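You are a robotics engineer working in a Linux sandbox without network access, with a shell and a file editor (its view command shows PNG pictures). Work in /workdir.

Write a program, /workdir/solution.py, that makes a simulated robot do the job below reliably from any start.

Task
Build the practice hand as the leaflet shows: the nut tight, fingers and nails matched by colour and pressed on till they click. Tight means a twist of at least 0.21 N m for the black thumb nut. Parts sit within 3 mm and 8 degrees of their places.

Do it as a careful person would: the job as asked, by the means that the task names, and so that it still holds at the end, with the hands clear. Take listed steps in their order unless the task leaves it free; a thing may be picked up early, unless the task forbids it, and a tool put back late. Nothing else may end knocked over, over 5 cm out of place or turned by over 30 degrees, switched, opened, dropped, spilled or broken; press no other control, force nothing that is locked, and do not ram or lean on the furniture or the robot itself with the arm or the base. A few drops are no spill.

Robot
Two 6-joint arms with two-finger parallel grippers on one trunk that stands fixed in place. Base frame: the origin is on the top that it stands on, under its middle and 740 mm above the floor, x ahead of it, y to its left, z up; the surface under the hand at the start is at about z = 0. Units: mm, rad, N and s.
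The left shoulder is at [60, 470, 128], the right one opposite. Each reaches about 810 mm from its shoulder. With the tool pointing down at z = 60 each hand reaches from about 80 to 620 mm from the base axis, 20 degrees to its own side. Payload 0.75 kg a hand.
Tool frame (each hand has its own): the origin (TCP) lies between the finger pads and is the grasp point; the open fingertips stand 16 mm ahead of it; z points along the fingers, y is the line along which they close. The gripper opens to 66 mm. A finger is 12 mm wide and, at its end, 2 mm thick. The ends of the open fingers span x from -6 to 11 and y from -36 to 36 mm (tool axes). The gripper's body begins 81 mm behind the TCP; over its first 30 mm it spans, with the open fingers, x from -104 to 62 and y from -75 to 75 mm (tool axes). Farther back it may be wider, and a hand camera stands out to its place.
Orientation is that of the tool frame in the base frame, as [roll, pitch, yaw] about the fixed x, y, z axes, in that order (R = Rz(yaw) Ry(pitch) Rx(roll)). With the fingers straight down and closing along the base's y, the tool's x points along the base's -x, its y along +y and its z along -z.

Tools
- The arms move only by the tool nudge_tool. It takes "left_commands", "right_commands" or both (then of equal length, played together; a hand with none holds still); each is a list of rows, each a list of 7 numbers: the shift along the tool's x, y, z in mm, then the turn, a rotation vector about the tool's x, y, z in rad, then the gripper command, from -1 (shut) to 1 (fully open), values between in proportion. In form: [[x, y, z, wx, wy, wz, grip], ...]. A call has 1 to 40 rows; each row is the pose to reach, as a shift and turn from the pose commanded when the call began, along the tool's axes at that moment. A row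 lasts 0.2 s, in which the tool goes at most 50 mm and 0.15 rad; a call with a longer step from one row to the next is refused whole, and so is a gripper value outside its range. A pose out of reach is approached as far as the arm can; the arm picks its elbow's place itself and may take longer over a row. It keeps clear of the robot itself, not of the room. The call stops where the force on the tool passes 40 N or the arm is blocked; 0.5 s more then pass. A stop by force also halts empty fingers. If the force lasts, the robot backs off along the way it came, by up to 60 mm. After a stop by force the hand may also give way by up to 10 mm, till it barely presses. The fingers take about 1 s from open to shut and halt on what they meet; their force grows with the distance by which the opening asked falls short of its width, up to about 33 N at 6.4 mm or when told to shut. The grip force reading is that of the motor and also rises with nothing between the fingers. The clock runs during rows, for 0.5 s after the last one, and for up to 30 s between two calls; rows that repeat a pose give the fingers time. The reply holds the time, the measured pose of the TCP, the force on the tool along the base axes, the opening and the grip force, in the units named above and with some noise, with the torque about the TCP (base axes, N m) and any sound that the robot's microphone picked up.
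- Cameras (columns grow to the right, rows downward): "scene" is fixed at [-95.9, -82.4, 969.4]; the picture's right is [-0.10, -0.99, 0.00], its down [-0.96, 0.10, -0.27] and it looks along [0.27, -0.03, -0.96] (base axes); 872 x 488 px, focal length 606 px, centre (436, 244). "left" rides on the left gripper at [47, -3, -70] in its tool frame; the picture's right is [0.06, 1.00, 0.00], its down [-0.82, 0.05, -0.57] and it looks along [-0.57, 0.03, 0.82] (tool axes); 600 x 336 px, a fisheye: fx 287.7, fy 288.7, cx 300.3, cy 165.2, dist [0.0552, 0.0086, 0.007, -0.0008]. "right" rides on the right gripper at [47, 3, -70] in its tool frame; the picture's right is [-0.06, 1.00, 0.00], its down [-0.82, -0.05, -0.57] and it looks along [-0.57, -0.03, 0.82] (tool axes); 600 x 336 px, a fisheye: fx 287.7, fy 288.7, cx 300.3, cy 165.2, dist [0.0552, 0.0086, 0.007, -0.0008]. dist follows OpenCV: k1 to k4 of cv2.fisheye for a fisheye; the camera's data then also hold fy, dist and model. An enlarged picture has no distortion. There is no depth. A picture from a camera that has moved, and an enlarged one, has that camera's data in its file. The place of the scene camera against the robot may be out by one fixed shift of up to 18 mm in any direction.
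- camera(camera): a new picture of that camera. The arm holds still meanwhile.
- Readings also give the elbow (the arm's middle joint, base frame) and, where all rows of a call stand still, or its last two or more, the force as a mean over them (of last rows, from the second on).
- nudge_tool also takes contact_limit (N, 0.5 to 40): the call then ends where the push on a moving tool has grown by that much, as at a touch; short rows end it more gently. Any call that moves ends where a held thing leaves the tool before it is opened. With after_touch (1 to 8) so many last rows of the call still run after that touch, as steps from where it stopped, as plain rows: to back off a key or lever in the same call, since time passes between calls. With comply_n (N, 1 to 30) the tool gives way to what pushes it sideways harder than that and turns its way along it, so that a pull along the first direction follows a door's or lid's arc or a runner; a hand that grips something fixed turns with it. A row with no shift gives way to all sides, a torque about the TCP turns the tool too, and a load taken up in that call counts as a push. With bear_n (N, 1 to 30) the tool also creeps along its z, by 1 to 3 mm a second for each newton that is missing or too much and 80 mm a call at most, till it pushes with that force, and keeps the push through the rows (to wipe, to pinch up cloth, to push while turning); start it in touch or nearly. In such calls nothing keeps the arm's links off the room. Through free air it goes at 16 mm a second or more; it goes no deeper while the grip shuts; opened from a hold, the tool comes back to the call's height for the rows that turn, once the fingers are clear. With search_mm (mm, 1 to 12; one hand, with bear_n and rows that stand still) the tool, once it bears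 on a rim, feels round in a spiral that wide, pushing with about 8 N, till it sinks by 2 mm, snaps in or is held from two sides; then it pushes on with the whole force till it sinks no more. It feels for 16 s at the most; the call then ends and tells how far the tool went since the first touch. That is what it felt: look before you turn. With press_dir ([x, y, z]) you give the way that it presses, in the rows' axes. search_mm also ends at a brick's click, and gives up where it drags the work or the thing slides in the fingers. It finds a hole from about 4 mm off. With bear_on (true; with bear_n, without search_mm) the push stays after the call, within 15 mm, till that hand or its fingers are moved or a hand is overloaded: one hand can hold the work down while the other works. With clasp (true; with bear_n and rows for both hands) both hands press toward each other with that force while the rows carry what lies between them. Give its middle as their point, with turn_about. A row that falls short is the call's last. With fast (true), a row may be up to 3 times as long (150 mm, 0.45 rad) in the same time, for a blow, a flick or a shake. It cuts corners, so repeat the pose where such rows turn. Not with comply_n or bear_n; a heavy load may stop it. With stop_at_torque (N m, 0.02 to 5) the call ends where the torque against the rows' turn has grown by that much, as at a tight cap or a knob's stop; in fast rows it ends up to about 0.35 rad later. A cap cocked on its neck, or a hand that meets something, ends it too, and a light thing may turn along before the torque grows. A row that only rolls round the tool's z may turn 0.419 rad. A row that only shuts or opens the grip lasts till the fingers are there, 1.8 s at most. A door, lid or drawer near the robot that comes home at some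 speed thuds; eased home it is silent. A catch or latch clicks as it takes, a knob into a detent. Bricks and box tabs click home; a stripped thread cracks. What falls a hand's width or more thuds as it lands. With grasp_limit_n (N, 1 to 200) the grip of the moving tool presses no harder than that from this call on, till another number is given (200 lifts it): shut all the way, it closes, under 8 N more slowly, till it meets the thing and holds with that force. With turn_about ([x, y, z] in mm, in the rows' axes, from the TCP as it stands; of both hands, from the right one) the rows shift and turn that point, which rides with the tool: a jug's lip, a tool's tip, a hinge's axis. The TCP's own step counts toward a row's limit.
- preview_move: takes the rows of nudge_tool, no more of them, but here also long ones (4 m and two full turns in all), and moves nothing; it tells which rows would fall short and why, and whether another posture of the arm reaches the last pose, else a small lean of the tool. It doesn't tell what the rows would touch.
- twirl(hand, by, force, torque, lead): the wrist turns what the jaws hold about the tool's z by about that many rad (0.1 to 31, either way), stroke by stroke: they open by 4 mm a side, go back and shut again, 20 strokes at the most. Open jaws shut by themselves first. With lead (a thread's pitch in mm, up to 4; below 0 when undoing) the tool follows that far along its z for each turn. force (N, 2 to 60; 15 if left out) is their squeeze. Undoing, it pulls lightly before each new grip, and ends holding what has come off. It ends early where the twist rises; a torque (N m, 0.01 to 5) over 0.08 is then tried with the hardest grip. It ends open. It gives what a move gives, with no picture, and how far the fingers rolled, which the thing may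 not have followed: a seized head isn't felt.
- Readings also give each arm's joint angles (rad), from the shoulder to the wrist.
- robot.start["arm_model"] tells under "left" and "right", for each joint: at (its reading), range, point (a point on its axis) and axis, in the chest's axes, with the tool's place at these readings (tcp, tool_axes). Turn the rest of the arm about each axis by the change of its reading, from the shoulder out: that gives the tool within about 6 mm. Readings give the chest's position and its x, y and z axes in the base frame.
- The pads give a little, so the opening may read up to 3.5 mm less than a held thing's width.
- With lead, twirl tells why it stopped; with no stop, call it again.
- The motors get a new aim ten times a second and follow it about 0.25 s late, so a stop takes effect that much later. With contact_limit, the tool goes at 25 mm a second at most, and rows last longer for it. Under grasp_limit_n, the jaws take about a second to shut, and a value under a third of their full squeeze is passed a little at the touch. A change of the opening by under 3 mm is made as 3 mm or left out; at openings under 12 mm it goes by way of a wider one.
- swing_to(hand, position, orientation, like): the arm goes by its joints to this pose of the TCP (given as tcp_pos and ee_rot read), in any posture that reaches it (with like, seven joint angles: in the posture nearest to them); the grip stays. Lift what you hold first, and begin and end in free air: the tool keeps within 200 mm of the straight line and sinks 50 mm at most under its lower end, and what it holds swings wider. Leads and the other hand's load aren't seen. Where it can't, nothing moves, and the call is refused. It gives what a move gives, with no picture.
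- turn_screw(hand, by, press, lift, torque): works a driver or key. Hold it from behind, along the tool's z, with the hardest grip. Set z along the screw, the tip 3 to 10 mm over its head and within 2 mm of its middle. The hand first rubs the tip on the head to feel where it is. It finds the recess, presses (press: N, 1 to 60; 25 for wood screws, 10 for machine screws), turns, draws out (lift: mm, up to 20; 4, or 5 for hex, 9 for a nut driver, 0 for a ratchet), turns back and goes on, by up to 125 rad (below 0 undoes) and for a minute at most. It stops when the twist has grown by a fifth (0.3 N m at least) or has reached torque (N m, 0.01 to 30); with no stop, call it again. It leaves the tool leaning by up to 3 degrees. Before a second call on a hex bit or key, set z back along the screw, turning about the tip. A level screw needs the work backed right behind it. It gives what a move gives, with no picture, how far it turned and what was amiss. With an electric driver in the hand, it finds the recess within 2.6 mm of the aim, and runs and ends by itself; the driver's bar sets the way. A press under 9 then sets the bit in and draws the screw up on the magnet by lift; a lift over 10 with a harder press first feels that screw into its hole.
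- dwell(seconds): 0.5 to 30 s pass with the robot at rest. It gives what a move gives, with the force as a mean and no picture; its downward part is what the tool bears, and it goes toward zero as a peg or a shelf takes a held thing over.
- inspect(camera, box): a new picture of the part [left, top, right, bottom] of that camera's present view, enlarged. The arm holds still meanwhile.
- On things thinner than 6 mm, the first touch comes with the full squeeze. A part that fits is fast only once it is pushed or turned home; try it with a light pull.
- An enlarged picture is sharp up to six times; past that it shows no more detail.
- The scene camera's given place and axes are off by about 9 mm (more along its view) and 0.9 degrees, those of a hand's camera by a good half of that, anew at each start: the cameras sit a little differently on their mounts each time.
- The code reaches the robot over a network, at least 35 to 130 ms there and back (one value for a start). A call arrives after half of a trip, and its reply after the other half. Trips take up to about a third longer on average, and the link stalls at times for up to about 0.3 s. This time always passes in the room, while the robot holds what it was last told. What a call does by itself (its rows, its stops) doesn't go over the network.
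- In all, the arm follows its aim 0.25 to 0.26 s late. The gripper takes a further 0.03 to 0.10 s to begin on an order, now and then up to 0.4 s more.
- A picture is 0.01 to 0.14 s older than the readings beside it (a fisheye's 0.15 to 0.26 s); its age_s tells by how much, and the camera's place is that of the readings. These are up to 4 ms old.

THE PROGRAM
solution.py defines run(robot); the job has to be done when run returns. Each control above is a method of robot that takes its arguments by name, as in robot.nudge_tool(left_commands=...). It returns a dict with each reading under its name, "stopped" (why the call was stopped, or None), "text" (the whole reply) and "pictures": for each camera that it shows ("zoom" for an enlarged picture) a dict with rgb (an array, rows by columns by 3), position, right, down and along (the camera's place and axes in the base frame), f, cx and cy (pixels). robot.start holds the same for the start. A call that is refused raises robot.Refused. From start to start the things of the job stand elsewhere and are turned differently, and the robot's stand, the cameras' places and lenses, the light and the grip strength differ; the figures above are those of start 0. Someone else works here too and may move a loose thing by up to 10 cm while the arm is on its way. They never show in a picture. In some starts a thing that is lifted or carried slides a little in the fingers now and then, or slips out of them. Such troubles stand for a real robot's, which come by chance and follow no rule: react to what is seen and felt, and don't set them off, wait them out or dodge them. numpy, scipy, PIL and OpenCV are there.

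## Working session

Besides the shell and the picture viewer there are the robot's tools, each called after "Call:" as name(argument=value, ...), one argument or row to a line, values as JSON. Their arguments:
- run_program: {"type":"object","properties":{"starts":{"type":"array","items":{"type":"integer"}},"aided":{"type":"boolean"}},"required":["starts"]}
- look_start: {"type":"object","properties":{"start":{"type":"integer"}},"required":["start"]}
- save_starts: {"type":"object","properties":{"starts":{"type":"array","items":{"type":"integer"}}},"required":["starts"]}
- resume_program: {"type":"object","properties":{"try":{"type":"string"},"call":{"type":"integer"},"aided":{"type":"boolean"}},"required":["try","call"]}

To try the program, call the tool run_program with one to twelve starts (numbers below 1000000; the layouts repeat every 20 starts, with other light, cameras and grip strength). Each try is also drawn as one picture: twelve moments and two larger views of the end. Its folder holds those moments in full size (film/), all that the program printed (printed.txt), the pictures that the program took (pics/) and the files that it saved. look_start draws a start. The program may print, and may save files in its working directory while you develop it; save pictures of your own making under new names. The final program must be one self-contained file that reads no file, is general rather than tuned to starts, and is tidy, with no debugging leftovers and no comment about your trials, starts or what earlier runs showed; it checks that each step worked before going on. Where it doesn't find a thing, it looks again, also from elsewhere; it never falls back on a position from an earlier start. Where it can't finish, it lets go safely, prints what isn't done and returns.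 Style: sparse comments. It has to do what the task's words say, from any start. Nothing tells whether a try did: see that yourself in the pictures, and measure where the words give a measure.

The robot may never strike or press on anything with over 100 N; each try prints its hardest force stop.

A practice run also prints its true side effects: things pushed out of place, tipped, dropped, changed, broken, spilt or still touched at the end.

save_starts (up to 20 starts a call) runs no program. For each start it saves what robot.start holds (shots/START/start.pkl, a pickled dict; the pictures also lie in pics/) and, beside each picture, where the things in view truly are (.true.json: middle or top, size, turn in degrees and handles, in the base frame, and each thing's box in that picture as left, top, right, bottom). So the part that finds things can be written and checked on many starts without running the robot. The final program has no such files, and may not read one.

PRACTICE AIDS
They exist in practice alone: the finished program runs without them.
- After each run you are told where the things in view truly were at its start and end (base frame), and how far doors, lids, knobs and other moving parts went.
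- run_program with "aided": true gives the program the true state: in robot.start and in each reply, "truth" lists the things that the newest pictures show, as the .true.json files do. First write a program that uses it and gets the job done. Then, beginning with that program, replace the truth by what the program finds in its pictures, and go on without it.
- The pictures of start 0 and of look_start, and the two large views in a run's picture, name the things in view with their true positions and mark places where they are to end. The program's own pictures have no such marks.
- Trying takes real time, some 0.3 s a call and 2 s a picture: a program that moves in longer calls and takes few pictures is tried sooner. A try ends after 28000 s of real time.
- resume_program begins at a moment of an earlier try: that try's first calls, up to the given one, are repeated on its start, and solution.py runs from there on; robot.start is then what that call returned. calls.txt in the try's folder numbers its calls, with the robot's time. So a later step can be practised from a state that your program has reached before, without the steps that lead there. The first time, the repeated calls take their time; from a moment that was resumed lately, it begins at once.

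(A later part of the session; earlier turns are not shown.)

Call:
run_program(
  starts=[36,37,39,29,22,25,33,35,20,24,30,56],
)

```text
start 36: the program ran to its end; ended at 1972 s after 1010 calls; force stops 0; side effects: none; picture: runs/057_start36/film.png
truly, at the start (base frame, mm): black trainer plate middle [233.0, -40.0, 44.0], turned -90.0 degrees; pink wrist block middle [76.0, 157.0, 15.0], turned -33.0 degrees; practice palm middle [277.0, 180.0, 19.0], turned -90.0 degrees; wrist washer middle [235.0, 95.0, 17.0], turned -90.0 degrees; black thumb nut middle [165.0, 95.0, 16.0], turned -90.0 degrees; practice thumb middle [287.0, -197.0, 16.0], turned 58.0 degrees; index finger middle [108.0, -206.0, 16.0], turned 158.0 degrees; middle finger middle [399.0, -250.0, 9.0], turned -98.0 degrees; ring finger middle [183.0, -207.0, 16.0], turned -8.0 degrees; little finger middle [235.0, -198.0, 16.0], turned -24.0 degrees; blue false nail middle [184.0, -302.0, 22.0], turned 58.0 degrees; green false nail middle [338.0, -302.0, 22.0], turned 24.0 degrees; yellow false nail middle [235.0, -301.0, 22.0], turned 8.0 degrees; orange false nail middle [288.0, -301.0, 22.0], turned -8.0 degrees; pink false nail middle [132.0, -302.0, 22.0], turned -24.0 degrees; teal face towel middle [375.0, 419.0, 22.0], its own corners [[468.0, 492.0, 5.0], [379.0, 391.0, 3.0], [439.0, 387.0, 14.0], [277.0, 532.0, 3.0]], 24% lying open
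truly, at the end (base frame, mm): black trainer plate middle [232.0, -41.0, 44.0], turned -90.0 degrees; pink wrist block middle [298.0, -42.0, 28.0], turned 90.0 degrees; practice palm middle [265.0, -33.0, 49.0], turned -90.0 degrees; wrist washer middle [316.0, -41.0, 61.0], turned -88.0 degrees; black thumb nut middle [317.0, -41.0, 69.0], turned -85.0 degrees; practice thumb middle [259.0, 24.0, 50.0], turned -89.0 degrees; index finger middle [185.0, 5.0, 50.0], turned -90.0 degrees; middle finger middle [171.0, -25.0, 50.0], turned -90.0 degrees; ring finger middle [174.0, -57.0, 50.0], turned -90.0 degrees; little finger middle [191.0, -85.0, 50.0], turned -89.0 degrees; blue false nail middle [243.0, 46.0, 54.0], turned -89.0 degrees; green false nail middle [154.0, 20.0, 54.0], turned -90.0 degrees; yellow false nail middle [135.0, -19.0, 55.0], turned -90.0 degrees; orange false nail middle [140.0, -62.0, 54.0], turned -91.0 degrees; pink false nail middle [168.0, -98.0, 54.0], turned -89.0 degrees; teal face towel middle [375.0, 419.0, 22.0], its own corners [[468.0, 492.0, 5.0], [379.0, 391.0, 3.0], [439.0, 387.0, 14.0], [277.0, 532.0, 3.0]], 24% lying open
The practice hand is built.

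start 37: the program ran to its end; ended at 1764 s after 947 calls; force stops 0; side effects: none; picture: runs/057_start37/film.png
truly, at the start (base frame, mm): black trainer plate middle [239.0, -41.0, 44.0], turned -89.0 degrees; pink wrist block middle [85.0, 243.0, 16.0], turned 134.0 degrees; practice palm middle [307.0, 209.0, 19.0], turned -92.0 degrees; wrist washer middle [239.0, 94.0, 17.0], turned -89.0 degrees; black thumb nut middle [169.0, 93.0, 16.0], turned -89.0 degrees; practice thumb middle [295.0, -198.0, 16.0], turned 59.0 degrees; index finger middle [140.0, -208.0, 16.0], turned 25.0 degrees; middle finger middle [348.0, -210.0, 16.0], turned 9.0 degrees; ring finger middle [191.0, -209.0, 16.0], turned -7.0 degrees; little finger middle [243.0, -200.0, 16.0], turned -23.0 degrees; blue false nail middle [194.0, -304.0, 22.0], turned 59.0 degrees; green false nail middle [348.0, -302.0, 22.0], turned 25.0 degrees; yellow false nail middle [244.0, -302.0, 22.0], turned 9.0 degrees; orange false nail middle [297.0, -301.0, 22.0], turned -7.0 degrees; pink false nail middle [142.0, -304.0, 22.0], turned -23.0 degrees; teal face towel middle [375.0, 419.0, 22.0], its own corners [[468.0, 492.0, 5.0], [379.0, 391.0, 3.0], [439.0, 387.0, 14.0], [277.0, 532.0, 3.0]], 24% lying open
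truly, at the end (base frame, mm): black trainer plate middle [238.0, -42.0, 44.0], turned -89.0 degrees; pink wrist block middle [304.0, -41.0, 28.0], turned -89.0 degrees; practice palm middle [272.0, -34.0, 49.0], turned -89.0 degrees; wrist washer middle [323.0, -40.0, 61.0], turned -81.0 degrees; black thumb nut middle [323.0, -40.0, 69.0], turned -145.0 degrees; practice thumb middle [265.0, 23.0, 50.0], turned -89.0 degrees; index finger middle [191.0, 3.0, 50.0], turned -89.0 degrees; middle finger middle [178.0, -27.0, 50.0], turned -89.0 degrees; ring finger middle [182.0, -59.0, 50.0], turned -89.0 degrees; little finger middle [199.0, -86.0, 50.0], turned -89.0 degrees; blue false nail middle [250.0, 45.0, 54.0], turned -90.0 degrees; green false nail middle [160.0, 18.0, 55.0], turned -90.0 degrees; yellow false nail middle [141.0, -21.0, 55.0], turned -90.0 degrees; orange false nail middle [148.0, -65.0, 54.0], turned -89.0 degrees; pink false nail middle [175.0, -99.0, 54.0], turned -89.0 degrees; teal face towel middle [375.0, 419.0, 22.0], its own corners [[468.0, 492.0, 5.0], [379.0, 391.0, 3.0], [439.0, 387.0, 14.0], [277.0, 532.0, 3.0]], 24% lying open
The practice hand is built.

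start 39: the program ran to its end; ended at 4078 s after 2019 calls; force stops 2, the hardest at 43 N; side effects: none; picture: runs/057_start39/film.png
truly, at the start (base frame, mm): black trainer plate middle [259.0, -4.0, 44.0], turned -91.0 degrees; pink wrist block middle [143.0, 248.0, 18.0], turned 124.0 degrees; practice palm middle [284.0, 221.0, 19.0], turned -89.0 degrees; wrist washer middle [242.0, 136.0, 17.0], turned -89.0 degrees; black thumb nut middle [139.0, 127.0, 16.0], turned 154.0 degrees; practice thumb middle [297.0, -156.0, 16.0], turned 59.0 degrees; index finger middle [142.0, -165.0, 16.0], turned 25.0 degrees; middle finger middle [350.0, -168.0, 16.0], turned 9.0 degrees; ring finger middle [193.0, -167.0, 16.0], turned -7.0 degrees; little finger middle [245.0, -157.0, 16.0], turned -23.0 degrees; blue false nail middle [196.0, -262.0, 22.0], turned 59.0 degrees; green false nail middle [350.0, -260.0, 22.0], turned 25.0 degrees; yellow false nail middle [246.0, -260.0, 22.0], turned 9.0 degrees; orange false nail middle [299.0, -259.0, 22.0], turned -7.0 degrees; pink false nail middle [144.0, -262.0, 22.0], turned -23.0 degrees; hand parts board middle [244.0, 1.0, 11.0], turned -89.0 degrees
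truly, at the end (base frame, mm): black trainer plate middle [259.0, -6.0, 44.0], turned -91.0 degrees; pink wrist block middle [325.0, -7.0, 28.0], turned -91.0 degrees; practice palm middle [291.0, 0.0, 49.0], turned -89.0 degrees; wrist washer middle [343.0, -8.0, 61.0], turned -89.0 degrees; black thumb nut middle [343.0, -7.0, 69.0], turned -124.0 degrees; practice thumb middle [284.0, 57.0, 50.0], turned -89.0 degrees; index finger middle [210.0, 37.0, 50.0], turned -89.0 degrees; middle finger middle [248.0, -217.0, 25.0], turned 14.0 degrees; ring finger middle [299.0, -222.0, 25.0], turned -6.0 degrees; little finger middle [218.0, -52.0, 50.0], turned -89.0 degrees; blue false nail middle [268.0, 79.0, 54.0], turned -89.0 degrees; green false nail middle [179.0, 52.0, 54.0], turned -89.0 degrees; yellow false nail middle [251.0, -253.0, 36.0], turned 13.0 degrees; orange false nail middle [301.0, -254.0, 37.0], turned -6.0 degrees; pink false nail middle [144.0, -262.0, 22.0], turned -25.0 degrees; teal face towel middle [375.0, 469.0, 22.0], its own corners [[468.0, 542.0, 5.0], [379.0, 441.0, 3.0], [439.0, 437.0, 14.0], [277.0, 582.0, 3.0]], 24% lying open
Once more: the hand on the plate was not recognised.
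Once more: the hand on the plate was not recognised.
Once more: the hand on the plate was not recognised.
Once more: the hand on the plate was not recognised.
Once more: the hand on the plate was not recognised.
Once more: the hand on the plate was not recognised.
Left out: the yellow nail could not be fitted.
Once more: the hand on the plate was not recognised.
Once more: the hand on the plate was not recognised.
Once more: the hand on the plate was not recognised.
Once more: the hand on the plate was not recognised.
Once more: the hand on the plate was not recognised.
Once more: the hand on the plate was not recognised.
Left out: the orange nail could not be fitted.
Once more: the hand on the plate was not recognised.
Once more: the hand on the plate was not recognised.
Once more: the hand on the plate was not recognised.
Once more: the hand on the plate was not recognised.
Once more: the hand on the plate was not recognised.
Once more: the hand on the plate was not recognised.
Left out: the pink nail could not be fitted.
Not done: yellow nail, orange nail, pink nail.

start 29: the program ran to its end; ended at 19 s after 12 calls; force stops 0; side effects: none; picture: runs/057_start29/film.png
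truly, at the start (base frame, mm): black trainer plate middle [231.0, -41.0, 44.0], turned -90.0 degrees; pink wrist block middle [110.0, 251.0, 18.0], turned -155.0 degrees; practice palm middle [275.0, 179.0, 19.0], turned -90.0 degrees; wrist washer middle [233.0, 94.0, 17.0], turned -90.0 degrees; black thumb nut middle [163.0, 93.0, 16.0], turned -90.0 degrees; practice thumb middle [287.0, -198.0, 16.0], turned 58.0 degrees; index finger middle [131.0, -207.0, 16.0], turned 24.0 degrees; middle finger middle [340.0, -211.0, 16.0], turned 8.0 degrees; ring finger middle [183.0, -209.0, 16.0], turned -8.0 degrees; little finger middle [235.0, -200.0, 16.0], turned -24.0 degrees; blue false nail middle [185.0, -304.0, 22.0], turned 58.0 degrees; green false nail middle [339.0, -302.0, 22.0], turned 24.0 degrees; yellow false nail middle [235.0, -302.0, 22.0], turned 8.0 degrees; orange false nail middle [288.0, -302.0, 22.0], turned -8.0 degrees; pink false nail middle [133.0, -304.0, 22.0], turned -24.0 degrees; hand parts board middle [234.0, -41.0, 11.0], turned -90.0 degrees
truly, at the end (base frame, mm): black trainer plate middle [231.0, -41.0, 44.0], turned -90.0 degrees; pink wrist block middle [110.0, 251.0, 18.0], turned -155.0 degrees; practice palm middle [275.0, 179.0, 19.0], turned -90.0 degrees; wrist washer middle [233.0, 94.0, 17.0], turned -90.0 degrees; black thumb nut middle [163.0, 93.0, 16.0], turned -90.0 degrees; practice thumb middle [287.0, -198.0, 16.0], turned 58.0 degrees; index finger middle [131.0, -207.0, 16.0], turned 24.0 degrees; middle finger middle [340.0, -211.0, 16.0], turned 8.0 degrees; ring finger middle [183.0, -209.0, 16.0], turned -8.0 degrees; little finger middle [235.0, -200.0, 16.0], turned -24.0 degrees; blue false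 nail middle [185.0, -304.0, 22.0], turned 58.0 degrees; green false nail middle [339.0, -302.0, 22.0], turned 24.0 degrees; yellow false nail middle [235.0, -302.0, 22.0], turned 8.0 degrees; orange false nail middle [288.0, -302.0, 22.0], turned -8.0 degrees; pink false nail middle [133.0, -304.0, 22.0], turned -24.0 degrees; purple t-shirt middle [537.0, -497.0, 48.0], its own corners (two of the hem, then the upper outer ends) [[443.0, -506.0, 7.0], [547.0, -478.0, 6.0], [457.0, -627.0, 16.0], [468.0, -438.0, 5.0]], the middle of its top edge [648.0, -530.0, 8.0], 12% lying open
Stopped: the left hand was held up on its way.
Not done: pink block, palm, washer, thumb nut, blue finger, green finger, yellow finger, orange finger, pink finger, blue nail, green nail, yellow nail, orange nail, pink nail.

start 22: the program ran to its end; ended at 1810 s after 963 calls; force stops 0; side effects: none; picture: runs/057_start22/film.png
truly, at the start (base frame, mm): black trainer plate middle [235.0, -41.0, 44.0], turned -87.0 degrees; pink wrist block middle [114.0, 193.0, 18.0], turned 176.0 degrees; practice palm middle [269.0, 180.0, 19.0], turned -87.0 degrees; wrist washer middle [231.0, 94.0, 17.0], turned -87.0 degrees; black thumb nut middle [186.0, 88.0, 16.0], turned -79.0 degrees; practice thumb middle [297.0, -196.0, 16.0], turned 61.0 degrees; index finger middle [115.0, -199.0, 16.0], turned 129.0 degrees; middle finger middle [372.0, -216.0, 16.0], turned 6.0 degrees; ring finger middle [194.0, -211.0, 16.0], turned -5.0 degrees; little finger middle [245.0, -200.0, 16.0], turned -21.0 degrees; blue false nail middle [200.0, -306.0, 22.0], turned 61.0 degrees; green false nail middle [354.0, -297.0, 22.0], turned 27.0 degrees; yellow false nail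 middle [250.0, -302.0, 22.0], turned 11.0 degrees; orange false nail middle [303.0, -299.0, 22.0], turned -5.0 degrees; pink false nail middle [148.0, -308.0, 22.0], turned -21.0 degrees; teal face towel middle [375.0, 419.0, 22.0], its own corners [[468.0, 491.0, 5.0], [379.0, 390.0, 3.0], [439.0, 387.0, 14.0], [277.0, 532.0, 3.0]], 24% lying open
truly, at the end (base frame, mm): black trainer plate middle [235.0, -42.0, 44.0], turned -87.0 degrees; pink wrist block middle [302.0, -39.0, 28.0], turned 93.0 degrees; practice palm middle [267.0, -32.0, 49.0], turned -87.0 degrees; wrist washer middle [320.0, -38.0, 61.0], turned -87.0 degrees; black thumb nut middle [319.0, -38.0, 69.0], turned -83.0 degrees; practice thumb middle [259.0, 24.0, 50.0], turned -87.0 degrees; index finger middle [185.0, 2.0, 50.0], turned -87.0 degrees; middle finger middle [173.0, -28.0, 50.0], turned -87.0 degrees; ring finger middle [178.0, -60.0, 50.0], turned -88.0 degrees; little finger middle [196.0, -87.0, 50.0], turned -88.0 degrees; blue false nail middle [242.0, 46.0, 54.0], turned -87.0 degrees; green false nail middle [154.0, 16.0, 54.0], turned -88.0 degrees; yellow false nail middle [136.0, -24.0, 54.0], turned -88.0 degrees; orange false nail middle [144.0, -67.0, 55.0], turned -88.0 degrees; pink false nail middle [172.0, -100.0, 55.0], turned -88.0 degrees; teal face towel middle [375.0, 419.0, 22.0], its own corners [[468.0, 491.0, 5.0], [379.0, 390.0, 3.0], [439.0, 387.0, 14.0], [277.0, 532.0, 3.0]], 24% lying open
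The practice hand is built.

start 25: the program ran to its end; ended at 1969 s after 1029 calls; force stops 0; side effects: none; picture: runs/057_start25/film.png
truly, at the start (base frame, mm): black trainer plate middle [233.0, -40.0, 44.0], turned -90.0 degrees; pink wrist block middle [99.0, 229.0, 18.0], turned 35.0 degrees; practice palm middle [277.0, 180.0, 19.0], turned -90.0 degrees; wrist washer middle [235.0, 95.0, 17.0], turned -90.0 degrees; black thumb nut middle [85.0, 91.0, 10.0], turned 29.0 degrees; practice thumb middle [287.0, -197.0, 16.0], turned 58.0 degrees; index finger middle [88.0, -199.0, 14.0], turned -171.0 degrees; middle finger middle [340.0, -210.0, 16.0], turned 8.0 degrees; ring finger middle [183.0, -207.0, 16.0], turned -8.0 degrees; little finger middle [235.0, -198.0, 16.0], turned -24.0 degrees; blue false nail middle [184.0, -302.0, 22.0], turned 58.0 degrees; green false nail middle [338.0, -302.0, 22.0], turned 24.0 degrees; yellow false nail middle [235.0, -301.0, 22.0], turned 8.0 degrees; orange false nail middle [288.0, -301.0, 22.0], turned -8.0 degrees; pink false nail middle [132.0, -302.0, 22.0], turned -24.0 degrees; teal face towel middle [375.0, 419.0, 22.0], its own corners [[468.0, 492.0, 5.0], [379.0, 391.0, 3.0], [439.0, 387.0, 14.0], [277.0, 532.0, 3.0]], 24% lying open
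truly, at the end (base frame, mm): black trainer plate middle [232.0, -41.0, 44.0], turned -90.0 degrees; pink wrist block middle [299.0, -41.0, 28.0], turned -90.0 degrees; practice palm middle [266.0, -34.0, 49.0], turned -90.0 degrees; wrist washer middle [317.0, -41.0, 61.0], turned -67.0 degrees; black thumb nut middle [317.0, -41.0, 69.0], turned 111.0 degrees; practice thumb middle [260.0, 23.0, 50.0], turned -90.0 degrees; index finger middle [185.0, 4.0, 50.0], turned -90.0 degrees; middle finger middle [172.0, -26.0, 50.0], turned -90.0 degrees; ring finger middle [175.0, -58.0, 50.0], turned -90.0 degrees; little finger middle [192.0, -85.0, 50.0], turned -90.0 degrees; blue false nail middle [245.0, 45.0, 54.0], turned -91.0 degrees; green false nail middle [154.0, 19.0, 54.0], turned -90.0 degrees; yellow false nail middle [135.0, -20.0, 54.0], turned -90.0 degrees; orange false nail middle [141.0, -64.0, 54.0], turned -89.0 degrees; pink false nail middle [168.0, -98.0, 54.0], turned -89.0 degrees; teal face towel middle [375.0, 419.0, 22.0], its own corners [[468.0, 492.0, 5.0], [379.0, 391.0, 3.0], [439.0, 387.0, 14.0], [277.0, 532.0, 3.0]], 24% lying open
The practice hand is built.

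start 33: the program ran to its end; ended at 1736 s after 957 calls; force stops 0; side effects: none; picture: runs/057_start33/film.png
truly, at the start (base frame, mm): black trainer plate middle [240.0, -55.0, 44.0], turned -90.0 degrees; pink wrist block middle [54.0, 176.0, 10.0], turned -52.0 degrees; practice palm middle [287.0, 165.0, 19.0], turned -90.0 degrees; wrist washer middle [244.0, 80.0, 17.0], turned -90.0 degrees; black thumb nut middle [117.0, 86.0, 16.0], turned -116.0 degrees; practice thumb middle [293.0, -212.0, 16.0], turned 58.0 degrees; index finger middle [138.0, -219.0, 16.0], turned 24.0 degrees; middle finger middle [346.0, -226.0, 16.0], turned 8.0 degrees; ring finger middle [189.0, -221.0, 16.0], turned -8.0 degrees; little finger middle [241.0, -213.0, 16.0], turned -24.0 degrees; blue false nail middle [189.0, -317.0, 22.0], turned 58.0 degrees; green false nail middle [343.0, -317.0, 22.0], turned 24.0 degrees; yellow false nail middle [240.0, -315.0, 22.0], turned 8.0 degrees; orange false nail middle [293.0, -316.0, 22.0], turned -8.0 degrees; pink false nail middle [137.0, -316.0, 22.0], turned -24.0 degrees; teal face towel middle [375.0, 419.0, 22.0], its own corners [[468.0, 492.0, 5.0], [379.0, 391.0, 3.0], [439.0, 387.0, 14.0], [277.0, 532.0, 3.0]], 24% lying open
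truly, at the end (base frame, mm): black trainer plate middle [240.0, -56.0, 44.0], turned -91.0 degrees; pink wrist block middle [306.0, -57.0, 28.0], turned 89.0 degrees; practice palm middle [273.0, -48.0, 49.0], turned -91.0 degrees; wrist washer middle [324.0, -56.0, 61.0], turned -90.0 degrees; black thumb nut middle [324.0, -57.0, 69.0], turned -115.0 degrees; practice thumb middle [268.0, 9.0, 50.0], turned -91.0 degrees; index finger middle [193.0, -9.0, 50.0], turned -91.0 degrees; middle finger middle [179.0, -39.0, 50.0], turned -91.0 degrees; ring finger middle [182.0, -70.0, 50.0], turned -91.0 degrees; little finger middle [198.0, -99.0, 50.0], turned -90.0 degrees; blue false nail middle [253.0, 31.0, 55.0], turned -91.0 degrees; green false nail middle [162.0, 7.0, 55.0], turned -91.0 degrees; yellow false nail middle [142.0, -32.0, 55.0], turned -91.0 degrees; orange false nail middle [148.0, -75.0, 54.0], turned -92.0 degrees; pink false nail middle [174.0, -111.0, 54.0], turned -90.0 degrees; teal face towel middle [375.0, 419.0, 22.0], its own corners [[468.0, 492.0, 5.0], [379.0, 391.0, 3.0], [439.0, 387.0, 14.0], [277.0, 532.0, 3.0]], 24% lying open
The practice hand is built.

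start 35: the program ran to its end; ended at 1902 s after 1031 calls; force stops 0; side effects: none; picture: runs/057_start35/film.png
truly, at the start (base frame, mm): black trainer plate middle [243.0, -35.0, 44.0], turned -90.0 degrees; pink wrist block middle [189.0, 222.0, 18.0], turned -167.0 degrees; practice palm middle [312.0, 200.0, 19.0], turned 97.0 degrees; wrist washer middle [245.0, 100.0, 17.0], turned -90.0 degrees; black thumb nut middle [175.0, 99.0, 16.0], turned -90.0 degrees; practice thumb middle [298.0, -192.0, 16.0], turned 58.0 degrees; index finger middle [143.0, -201.0, 16.0], turned 24.0 degrees; middle finger middle [351.0, -205.0, 16.0], turned 8.0 degrees; ring finger middle [194.0, -203.0, 16.0], turned -8.0 degrees; little finger middle [246.0, -194.0, 16.0], turned -24.0 degrees; blue false nail middle [196.0, -298.0, 22.0], turned 58.0 degrees; green false nail middle [350.0, -297.0, 22.0], turned 24.0 degrees; yellow false nail middle [246.0, -296.0, 22.0], turned 8.0 degrees; orange false nail middle [299.0, -296.0, 22.0], turned -8.0 degrees; pink false nail middle [144.0, -298.0, 22.0], turned -24.0 degrees; hand parts board middle [245.0, -35.0, 11.0], turned -90.0 degrees
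truly, at the end (base frame, mm): black trainer plate middle [243.0, -36.0, 44.0], turned -90.0 degrees; pink wrist block middle [308.0, -36.0, 28.0], turned -90.0 degrees; practice palm middle [275.0, -28.0, 49.0], turned -90.0 degrees; wrist washer middle [327.0, -36.0, 61.0], turned -88.0 degrees; black thumb nut middle [327.0, -36.0, 69.0], turned -85.0 degrees; practice thumb middle [270.0, 29.0, 50.0], turned -90.0 degrees; index finger middle [195.0, 11.0, 50.0], turned -90.0 degrees; middle finger middle [182.0, -19.0, 50.0], turned -90.0 degrees; ring finger middle [185.0, -51.0, 50.0], turned -91.0 degrees; little finger middle [202.0, -79.0, 50.0], turned -89.0 degrees; blue false nail middle [255.0, 52.0, 54.0], turned -91.0 degrees; green false nail middle [165.0, 26.0, 56.0], turned -90.0 degrees; yellow false nail middle [145.0, -13.0, 55.0], turned -91.0 degrees; orange false nail middle [151.0, -56.0, 55.0], turned -91.0 degrees; pink false nail middle [178.0, -92.0, 55.0], turned -89.0 degrees; teal face towel middle [375.0, 419.0, 22.0], its own corners [[468.0, 492.0, 5.0], [379.0, 391.0, 3.0], [439.0, 387.0, 14.0], [277.0, 532.0, 3.0]], 24% lying open
The practice hand is built.

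start 20: the program ran to its end; ended at 1849 s after 1006 calls; force stops 0; side effects: none; picture: runs/057_start20/film.png
truly, at the start (base frame, mm): black trainer plate middle [233.0, -40.0, 44.0], turned -90.0 degrees; pink wrist block middle [42.0, 184.0, 10.0], turned -4.0 degrees; practice palm middle [301.0, 205.0, 19.0], turned -76.0 degrees; wrist washer middle [235.0, 95.0, 17.0], turned -90.0 degrees; black thumb nut middle [165.0, 95.0, 16.0], turned -90.0 degrees; practice thumb middle [287.0, -197.0, 16.0], turned 58.0 degrees; index finger middle [131.0, -205.0, 16.0], turned 24.0 degrees; middle finger middle [340.0, -210.0, 16.0], turned 8.0 degrees; ring finger middle [183.0, -207.0, 16.0], turned -8.0 degrees; little finger middle [235.0, -198.0, 16.0], turned -24.0 degrees; blue false nail middle [184.0, -302.0, 22.0], turned 58.0 degrees; green false nail middle [338.0, -302.0, 22.0], turned 24.0 degrees; yellow false nail middle [235.0, -301.0, 22.0], turned 8.0 degrees; orange false nail middle [288.0, -301.0, 22.0], turned -8.0 degrees; pink false nail middle [132.0, -302.0, 22.0], turned -24.0 degrees; teal face towel middle [375.0, 419.0, 22.0], its own corners [[468.0, 492.0, 5.0], [379.0, 391.0, 3.0], [439.0, 387.0, 14.0], [277.0, 532.0, 3.0]], 24% lying open
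truly, at the end (base frame, mm): black trainer plate middle [232.0, -41.0, 44.0], turned -90.0 degrees; pink wrist block middle [299.0, -41.0, 28.0], turned 90.0 degrees; practice palm middle [265.0, -33.0, 49.0], turned -90.0 degrees; wrist washer middle [317.0, -41.0, 61.0], turned -87.0 degrees; black thumb nut middle [317.0, -41.0, 69.0], turned -85.0 degrees; practice thumb middle [260.0, 24.0, 50.0], turned -90.0 degrees; index finger middle [185.0, 5.0, 50.0], turned -90.0 degrees; middle finger middle [172.0, -25.0, 50.0], turned -89.0 degrees; ring finger middle [175.0, -56.0, 50.0], turned -90.0 degrees; little finger middle [192.0, -85.0, 50.0], turned -89.0 degrees; blue false nail middle [244.0, 46.0, 54.0], turned -90.0 degrees; green false nail middle [154.0, 20.0, 54.0], turned -90.0 degrees; yellow false nail middle [135.0, -19.0, 54.0], turned -90.0 degrees; orange false nail middle [141.0, -62.0, 54.0], turned -91.0 degrees; pink false nail middle [168.0, -97.0, 56.0], turned -89.0 degrees; teal face towel middle [375.0, 419.0, 22.0], its own corners [[468.0, 492.0, 5.0], [379.0, 391.0, 3.0], [439.0, 387.0, 14.0], [277.0, 532.0, 3.0]], 24% lying open
Once more: the pink block has shifted in the jaws.
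The practice hand is built.

start 24: the program ran to its end; ended at 1877 s after 967 calls; force stops 0; side effects: none; picture: runs/057_start24/film.png
truly, at the start (base frame, mm): black trainer plate middle [238.0, -45.0, 44.0], turned -89.0 degrees; pink wrist block middle [163.0, 169.0, 18.0], turned -3.0 degrees; practice palm middle [285.0, 207.0, 19.0], turned 105.0 degrees; wrist washer middle [239.0, 90.0, 17.0], turned -89.0 degrees; black thumb nut middle [103.0, 82.0, 16.0], turned -153.0 degrees; practice thumb middle [295.0, -202.0, 16.0], turned 59.0 degrees; index finger middle [92.0, -208.0, 13.0], turned -170.0 degrees; middle finger middle [348.0, -214.0, 16.0], turned 9.0 degrees; ring finger middle [191.0, -213.0, 16.0], turned -7.0 degrees; little finger middle [243.0, -204.0, 16.0], turned -23.0 degrees; blue false nail middle [194.0, -308.0, 22.0], turned 59.0 degrees; green false nail middle [348.0, -306.0, 22.0], turned 25.0 degrees; yellow false nail middle [244.0, -306.0, 22.0], turned 9.0 degrees; orange false nail middle [297.0, -305.0, 22.0], turned -7.0 degrees; pink false nail middle [142.0, -309.0, 22.0], turned -23.0 degrees; teal face towel middle [375.0, 419.0, 22.0], its own corners [[468.0, 492.0, 5.0], [379.0, 391.0, 3.0], [439.0, 387.0, 14.0], [277.0, 532.0, 3.0]], 24% lying open
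truly, at the end (base frame, mm): black trainer plate middle [237.0, -47.0, 44.0], turned -90.0 degrees; pink wrist block middle [304.0, -47.0, 28.0], turned 91.0 degrees; practice palm middle [270.0, -39.0, 49.0], turned -89.0 degrees; wrist washer middle [322.0, -47.0, 61.0], turned -89.0 degrees; black thumb nut middle [322.0, -46.0, 69.0], turned 5.0 degrees; practice thumb middle [264.0, 18.0, 50.0], turned -89.0 degrees; index finger middle [189.0, -1.0, 50.0], turned -89.0 degrees; middle finger middle [176.0, -31.0, 50.0], turned -89.0 degrees; ring finger middle [180.0, -63.0, 50.0], turned -89.0 degrees; little finger middle [197.0, -91.0, 50.0], turned -89.0 degrees; blue false nail middle [248.0, 40.0, 54.0], turned -89.0 degrees; green false nail middle [158.0, 14.0, 54.0], turned -90.0 degrees; yellow false nail middle [139.0, -26.0, 54.0], turned -89.0 degrees; orange false nail middle [146.0, -69.0, 54.0], turned -89.0 degrees; pink false nail middle [173.0, -104.0, 54.0], turned -88.0 degrees; teal face towel middle [375.0, 419.0, 22.0], its own corners [[468.0, 492.0, 5.0], [379.0, 391.0, 3.0], [439.0, 387.0, 14.0], [277.0, 532.0, 3.0]], 24% lying open
The practice hand is built.

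start 30: the program ran to its end; ended at 2034 s after 1024 calls; force stops 0; side effects: none; picture: runs/057_start30/film.png
truly, at the start (base frame, mm): black trainer plate middle [232.0, 10.0, 44.0], turned -90.0 degrees; pink wrist block middle [78.0, 287.0, 16.0], turned -31.0 degrees; practice palm middle [277.0, 230.0, 19.0], turned -90.0 degrees; wrist washer middle [235.0, 145.0, 17.0], turned -90.0 degrees; black thumb nut middle [149.0, 136.0, 16.0], turned -169.0 degrees; practice thumb middle [287.0, -147.0, 16.0], turned 58.0 degrees; index finger middle [102.0, -167.0, 16.0], turned 47.0 degrees; middle finger middle [340.0, -160.0, 16.0], turned 8.0 degrees; ring finger middle [183.0, -157.0, 16.0], turned -8.0 degrees; little finger middle [235.0, -148.0, 16.0], turned -24.0 degrees; blue false nail middle [184.0, -252.0, 22.0], turned 58.0 degrees; green false nail middle [338.0, -252.0, 22.0], turned 24.0 degrees; yellow false nail middle [235.0, -251.0, 22.0], turned 8.0 degrees; orange false nail middle [288.0, -251.0, 22.0], turned -8.0 degrees; pink false nail middle [132.0, -252.0, 22.0], turned -24.0 degrees; hand parts board middle [235.0, 10.0, 11.0], turned -90.0 degrees
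truly, at the end (base frame, mm): black trainer plate middle [232.0, 9.0, 44.0], turned -90.0 degrees; pink wrist block middle [299.0, 8.0, 28.0], turned -90.0 degrees; practice palm middle [265.0, 16.0, 49.0], turned -89.0 degrees; wrist washer middle [317.0, 8.0, 61.0], turned -96.0 degrees; black thumb nut middle [317.0, 8.0, 69.0], turned 177.0 degrees; practice thumb middle [259.0, 73.0, 50.0], turned -91.0 degrees; index finger middle [184.0, 54.0, 50.0], turned -89.0 degrees; middle finger middle [171.0, 23.0, 50.0], turned -89.0 degrees; ring finger middle [174.0, -8.0, 50.0], turned -90.0 degrees; little finger middle [191.0, -36.0, 50.0], turned -90.0 degrees; blue false nail middle [244.0, 96.0, 54.0], turned -91.0 degrees; green false nail middle [153.0, 69.0, 54.0], turned -91.0 degrees; yellow false nail middle [134.0, 29.0, 55.0], turned -90.0 degrees; orange false nail middle [140.0, -14.0, 54.0], turned -90.0 degrees; pink false nail middle [167.0, -48.0, 55.0], turned -90.0 degrees; teal face towel middle [375.0, 469.0, 22.0], its own corners [[468.0, 542.0, 5.0], [379.0, 441.0, 3.0], [439.0, 437.0, 14.0], [277.0, 582.0, 3.0]], 24% lying open
The practice hand is built.

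start 56: the program ran to its end; ended at 1792 s after 962 calls; force stops 0; side effects: none; picture: runs/057_start56/film.png
truly, at the start (base frame, mm): black trainer plate middle [233.0, -40.0, 44.0], turned -90.0 degrees; pink wrist block middle [76.0, 157.0, 15.0], turned -33.0 degrees; practice palm middle [277.0, 180.0, 19.0], turned -90.0 degrees; wrist washer middle [235.0, 95.0, 17.0], turned -90.0 degrees; black thumb nut middle [165.0, 95.0, 16.0], turned -90.0 degrees; practice thumb middle [287.0, -197.0, 16.0], turned 58.0 degrees; index finger middle [108.0, -206.0, 16.0], turned 158.0 degrees; middle finger middle [399.0, -250.0, 9.0], turned -98.0 degrees; ring finger middle [183.0, -207.0, 16.0], turned -8.0 degrees; little finger middle [235.0, -198.0, 16.0], turned -24.0 degrees; blue false nail middle [184.0, -302.0, 22.0], turned 58.0 degrees; green false nail middle [338.0, -302.0, 22.0], turned 24.0 degrees; yellow false nail middle [235.0, -301.0, 22.0], turned 8.0 degrees; orange false nail middle [288.0, -301.0, 22.0], turned -8.0 degrees; pink false nail middle [132.0, -302.0, 22.0], turned -24.0 degrees; teal face towel middle [375.0, 419.0, 22.0], its own corners [[468.0, 492.0, 5.0], [379.0, 391.0, 3.0], [439.0, 387.0, 14.0], [277.0, 532.0, 3.0]], 24% lying open
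truly, at the end (base frame, mm): black trainer plate middle [232.0, -41.0, 44.0], turned -90.0 degrees; pink wrist block middle [298.0, -41.0, 28.0], turned 90.0 degrees; practice palm middle [265.0, -33.0, 49.0], turned -90.0 degrees; wrist washer middle [317.0, -41.0, 61.0], turned -86.0 degrees; black thumb nut middle [317.0, -41.0, 69.0], turned -85.0 degrees; practice thumb middle [259.0, 24.0, 50.0], turned -90.0 degrees; index finger middle [185.0, 5.0, 50.0], turned -90.0 degrees; middle finger middle [171.0, -25.0, 50.0], turned -90.0 degrees; ring finger middle [174.0, -57.0, 50.0], turned -90.0 degrees; little finger middle [191.0, -84.0, 50.0], turned -90.0 degrees; blue false nail middle [243.0, 46.0, 54.0], turned -90.0 degrees; green false nail middle [154.0, 20.0, 55.0], turned -90.0 degrees; yellow false nail middle [134.0, -18.0, 54.0], turned -90.0 degrees; orange false nail middle [141.0, -62.0, 54.0], turned -91.0 degrees; pink false nail middle [167.0, -97.0, 54.0], turned -90.0 degrees; teal face towel middle [375.0, 419.0, 22.0], its own corners [[468.0, 492.0, 5.0], [379.0, 391.0, 3.0], [439.0, 387.0, 14.0], [277.0, 532.0, 3.0]], 24% lying open
The practice hand is built.
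```

```bash
cd /workdir/runs; for d in 057_*; do echo "== $d snaps $(grep -c 'heard.*snap' $d/notes.txt) pops $(grep -c 'heard.*pop' $d/notes.txt) $(grep heard $d/notes.txt | sed 's/.*heard://' | sort | uniq -c | tr '\n' ';')"; grep -E "^tighten|^hand|pinched|STOP|rolled " $d/notes.txt | cut -c1-110; done; cat 057_start29/notes.txt; cat 057_start29/calls.txt
```

```text
== 057_start20 snaps 10 pops 0      10  snap;
STOP 322 nudge_tool stopped in row 34 (right hand): the torque grew by the amount asked; the commanded pose is
tighten 0.335 friction 0.065 [ 0.22  0.23  0.26  0.3   0.29  0.3   0.38  0.37  0.35  0.37  0.38  0.38  0.4   0
hand skew 0.3 worst 1.9 [-0.01  0.29  1.27 -0.24  1.91] torque 0.01 0.0
== 057_start22 snaps 10 pops 0      10  snap;
STOP 292 nudge_tool stopped in row 34 (right hand): the torque grew by the amount asked; the commanded pose is
tighten 0.35 friction 0.045 [0.18 0.23 0.23 0.26 0.25 0.35 0.31 0.32 0.36 0.38 0.41 0.02]
hand skew -0.3 worst 1.2 [-0.45 -0.73 -0.77 -1.21 -0.8 ] torque 0.02 -0.06
== 057_start24 snaps 10 pops 0      10  snap;
STOP 302 nudge_tool stopped in row 24 (right hand): the torque grew by the amount asked; the commanded pose is
tighten 0.37 friction 0.08 [0.21 0.21 0.21 0.25 0.28 0.29 0.29 0.37 0.39 0.38 0.39 0.42 0.48 0.15]
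hand skew 0.05 worst 0.5 [-0.19 -0.29 -0.32  0.18  0.48] torque -0.01 -0.04
== 057_start25 snaps 10 pops 0      10  snap;
STOP 294 nudge_tool stopped in row 6 (right hand): the torque grew by the amount asked; the commanded pose is 
tighten 0.305 friction 0.03 [ 0.3   0.32  0.35  0.28  0.34  0.3   0.32  0.31  0.27  0.32  0.32  0.34  0.27  0.
hand skew 0.35 worst 1.7 [-0.05  1.02  1.74  1.18  1.43] torque 0.03 0.0
== 057_start29 snaps 0 pops 0 
STOP 2 nudge_tool stopped in row 31 (left hand): the arm was blocked; the commanded pose is now the measured o
== 057_start30 snaps 10 pops 0      10  snap;
STOP 291 nudge_tool stopped in row 37 (right hand): the torque grew by the amount asked; the commanded pose is
tighten 0.32999999999999996 friction 0.060000000000000005 [0.28 0.28 0.29 0.31 0.36 0.4  0.34 0.34 0.3  0.28 0
hand skew 0.45 worst 1.9 [0.2  1.95 1.75 1.44 1.06] torque 0.04 0.03
== 057_start33 snaps 10 pops 0      10  snap;
STOP 324 nudge_tool stopped in row 35 (right hand): the torque grew by the amount asked; the commanded pose is
tighten 0.30500000000000005 friction 0.045 [ 0.21  0.25  0.21  0.25  0.25  0.3   0.32  0.31  0.29  0.38  0.32 
hand skew -0.1 worst 0.9 [ 0.15 -0.13  0.19 -0.94  0.  ] torque 0.01 -0.03
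== 057_start35 snaps 10 pops 0      10  snap;
STOP 307 nudge_tool stopped in row 35 (right hand): the torque grew by the amount asked; the commanded pose is
tighten 0.355 friction 0.05 [0.21 0.24 0.24 0.28 0.34 0.33 0.36 0.39 0.35 0.4  0.41 0.  ]
hand skew 0.75 worst 2.8 [1.2  2.53 2.34 1.53 2.8 ] torque 0.03 -0.04
pinched palm right 49.7
hand skew 0.75 worst 3.2 [1.25 2.48 3.19 1.48 2.71] torque 0.1 -0.04
hand skew 0.7 worst 3.1 [1.23 2.45 3.1  1.44 2.69] torque 0.23 -0.04
hand skew 0.7 worst 2.6 [1.19 2.31 2.58 1.4  2.63] torque 0.28 -0.04
hand skew 0.7 worst 3.0 [1.13 2.35 3.01 1.35 2.58] torque 0.36 -0.04
hand skew 0.65 worst 3.0 [1.12 2.32 2.97 1.18 2.47] torque 0.47 -0.04
hand skew 0.6 worst 2.7 [1.04 2.19 2.7  1.04 2.33] torque 0.61 -0.04
hand skew 0.5 worst 2.1 [0.93 1.95 1.76 0.81 2.11] torque 0.75 -0.04
hand skew 0.4 worst 1.9 [0.78 1.75 1.33 0.57 1.92] torque 0.79 -0.04
hand skew 0.35 worst 1.9 [0.57 1.29 1.91 0.26 1.59] torque 0.89 -0.04
hand skew -0.25 worst 1.6 [-0.46 -0.27  0.06 -1.61 -0.03] torque 0.91 -0.04
hand skew -0.25 worst 1.6 [-0.64 -0.4  -0.01 -1.63 -0.07] torque -0.05 -0.04
== 057_start36 snaps 10 pops 0      10  snap;
STOP 292 nudge_tool stopped in row 34 (right hand): the torque grew by the amount asked; the commanded pose is
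tighten 0.365 friction 0.06 [0.19 0.23 0.21 0.26 0.27 0.32 0.32 0.35 0.42 0.43 0.01]
  ov- search yellow finger rolled floor 8 (array([ 390.93, -240.52,    8.69]), 77.2, 84.1, 84, 0.76, False)
  ov82 search yellow finger rolled floor 0 (array([ 392.07, -240.78,    9.49]), 80.7, 89.5, 90, 0.95, False)
rolled yellow finger [-136.63  186.63    8.     -0.     -0.    135.  ]
hand skew 0.15 worst 1.1 [ 0.92  0.37  0.25 -0.26  1.08] torque -0.03 -0.01
== 057_start37 snaps 10 pops 0      10  snap;
STOP 284 nudge_tool stopped in row 6 (right hand): the torque grew by the amount asked; the commanded pose is 
tighten 0.375 friction 0.07500000000000001 [ 0.1   0.04  0.02  0.18  0.33  0.37  0.43  0.39  0.51 -0.04]
hand skew 0.15 worst 0.8 [-0.12  0.36  0.34  0.79  0.69] torque 0.01 -0.05
== 057_start39 snaps 9 pops 2       2  pop;      9  snap;
STOP 305 nudge_tool stopped in row 27 (right hand): the torque grew by the amount asked; the commanded pose is
tighten 0.345 friction 0.06 [0.07 0.04 0.11 0.22 0.33 0.36 0.34 0.38 0.4  0.35 0.46 0.  ]
STOP 873 nudge_tool stopped in row 5 (right hand): the force on the tool passed its limit at 43 N (the reading
STOP 1592 nudge_tool stopped in row 5 (right hand): the force on the tool passed its limit at 42 N (the readin
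== 057_start56 snaps 10 pops 0      10  snap;
STOP 283 nudge_tool stopped in row 35 (right hand): the torque grew by the amount asked; the commanded pose is
tighten 0.345 friction 0.08499999999999999 [0.22 0.31 0.29 0.3  0.36 0.38 0.42 0.44 0.02]
  ov- search yellow finger rolled floor 8 (array([ 433.28, -259.25,    9.74]), 70.8, 98.7, 99, 0.8, False)
  ov83 search yellow finger rolled floor 1 (array([ 434.5 , -258.57,    8.6 ]), 83.5, 91.7, 92, 0.96, False)
rolled yellow finger [-136.63  186.63    8.      0.     -0.    135.  ]
hand skew 0.0 worst 0.5 [ 0.48  0.24 -0.39 -0.08 -0.39] torque -0.08 0.0
STOP 2 nudge_tool stopped in row 31 (left hand): the arm was blocked; the commanded pose is now the measured one
EXC get_ready Trouble('the left hand was held up on its way') call 2 tips [array([513.84, 262.87, 275.24]), array([ 366.76, -412.36,  241.33])]
== end call 2 cpu 1 wall 6 [0. 0. 0. 0. 0. 0.] [0. 0. 0. 0. 0. 0.]
  # 5 nudge_tool left hand out of reach, approached as far as the arm can: row 1 (row 1: joint 3, 5 at its end (1 is at the shoulder); short by 13.0 mm and 0.017 rad)
  # 11 nudge_tool left hand out of reach, approached as far as the arm can: row 1 (row 1: joint 3, 5 at its end (1 is at the shoulder); short by 9.0 mm and 0.017 rad)
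1 1.1 s swing_to
2 8.4 s nudge_tool
3 9.5 s nudge_tool
4 10.6 s swing_to
5 11.4 s nudge_tool
6 12.6 s nudge_tool
7 13.3 s swing_to
8 15.1 s nudge_tool
9 16.2 s nudge_tool
10 17.3 s swing_to
11 18.1 s nudge_tool
12 19.2 s nudge_tool
```

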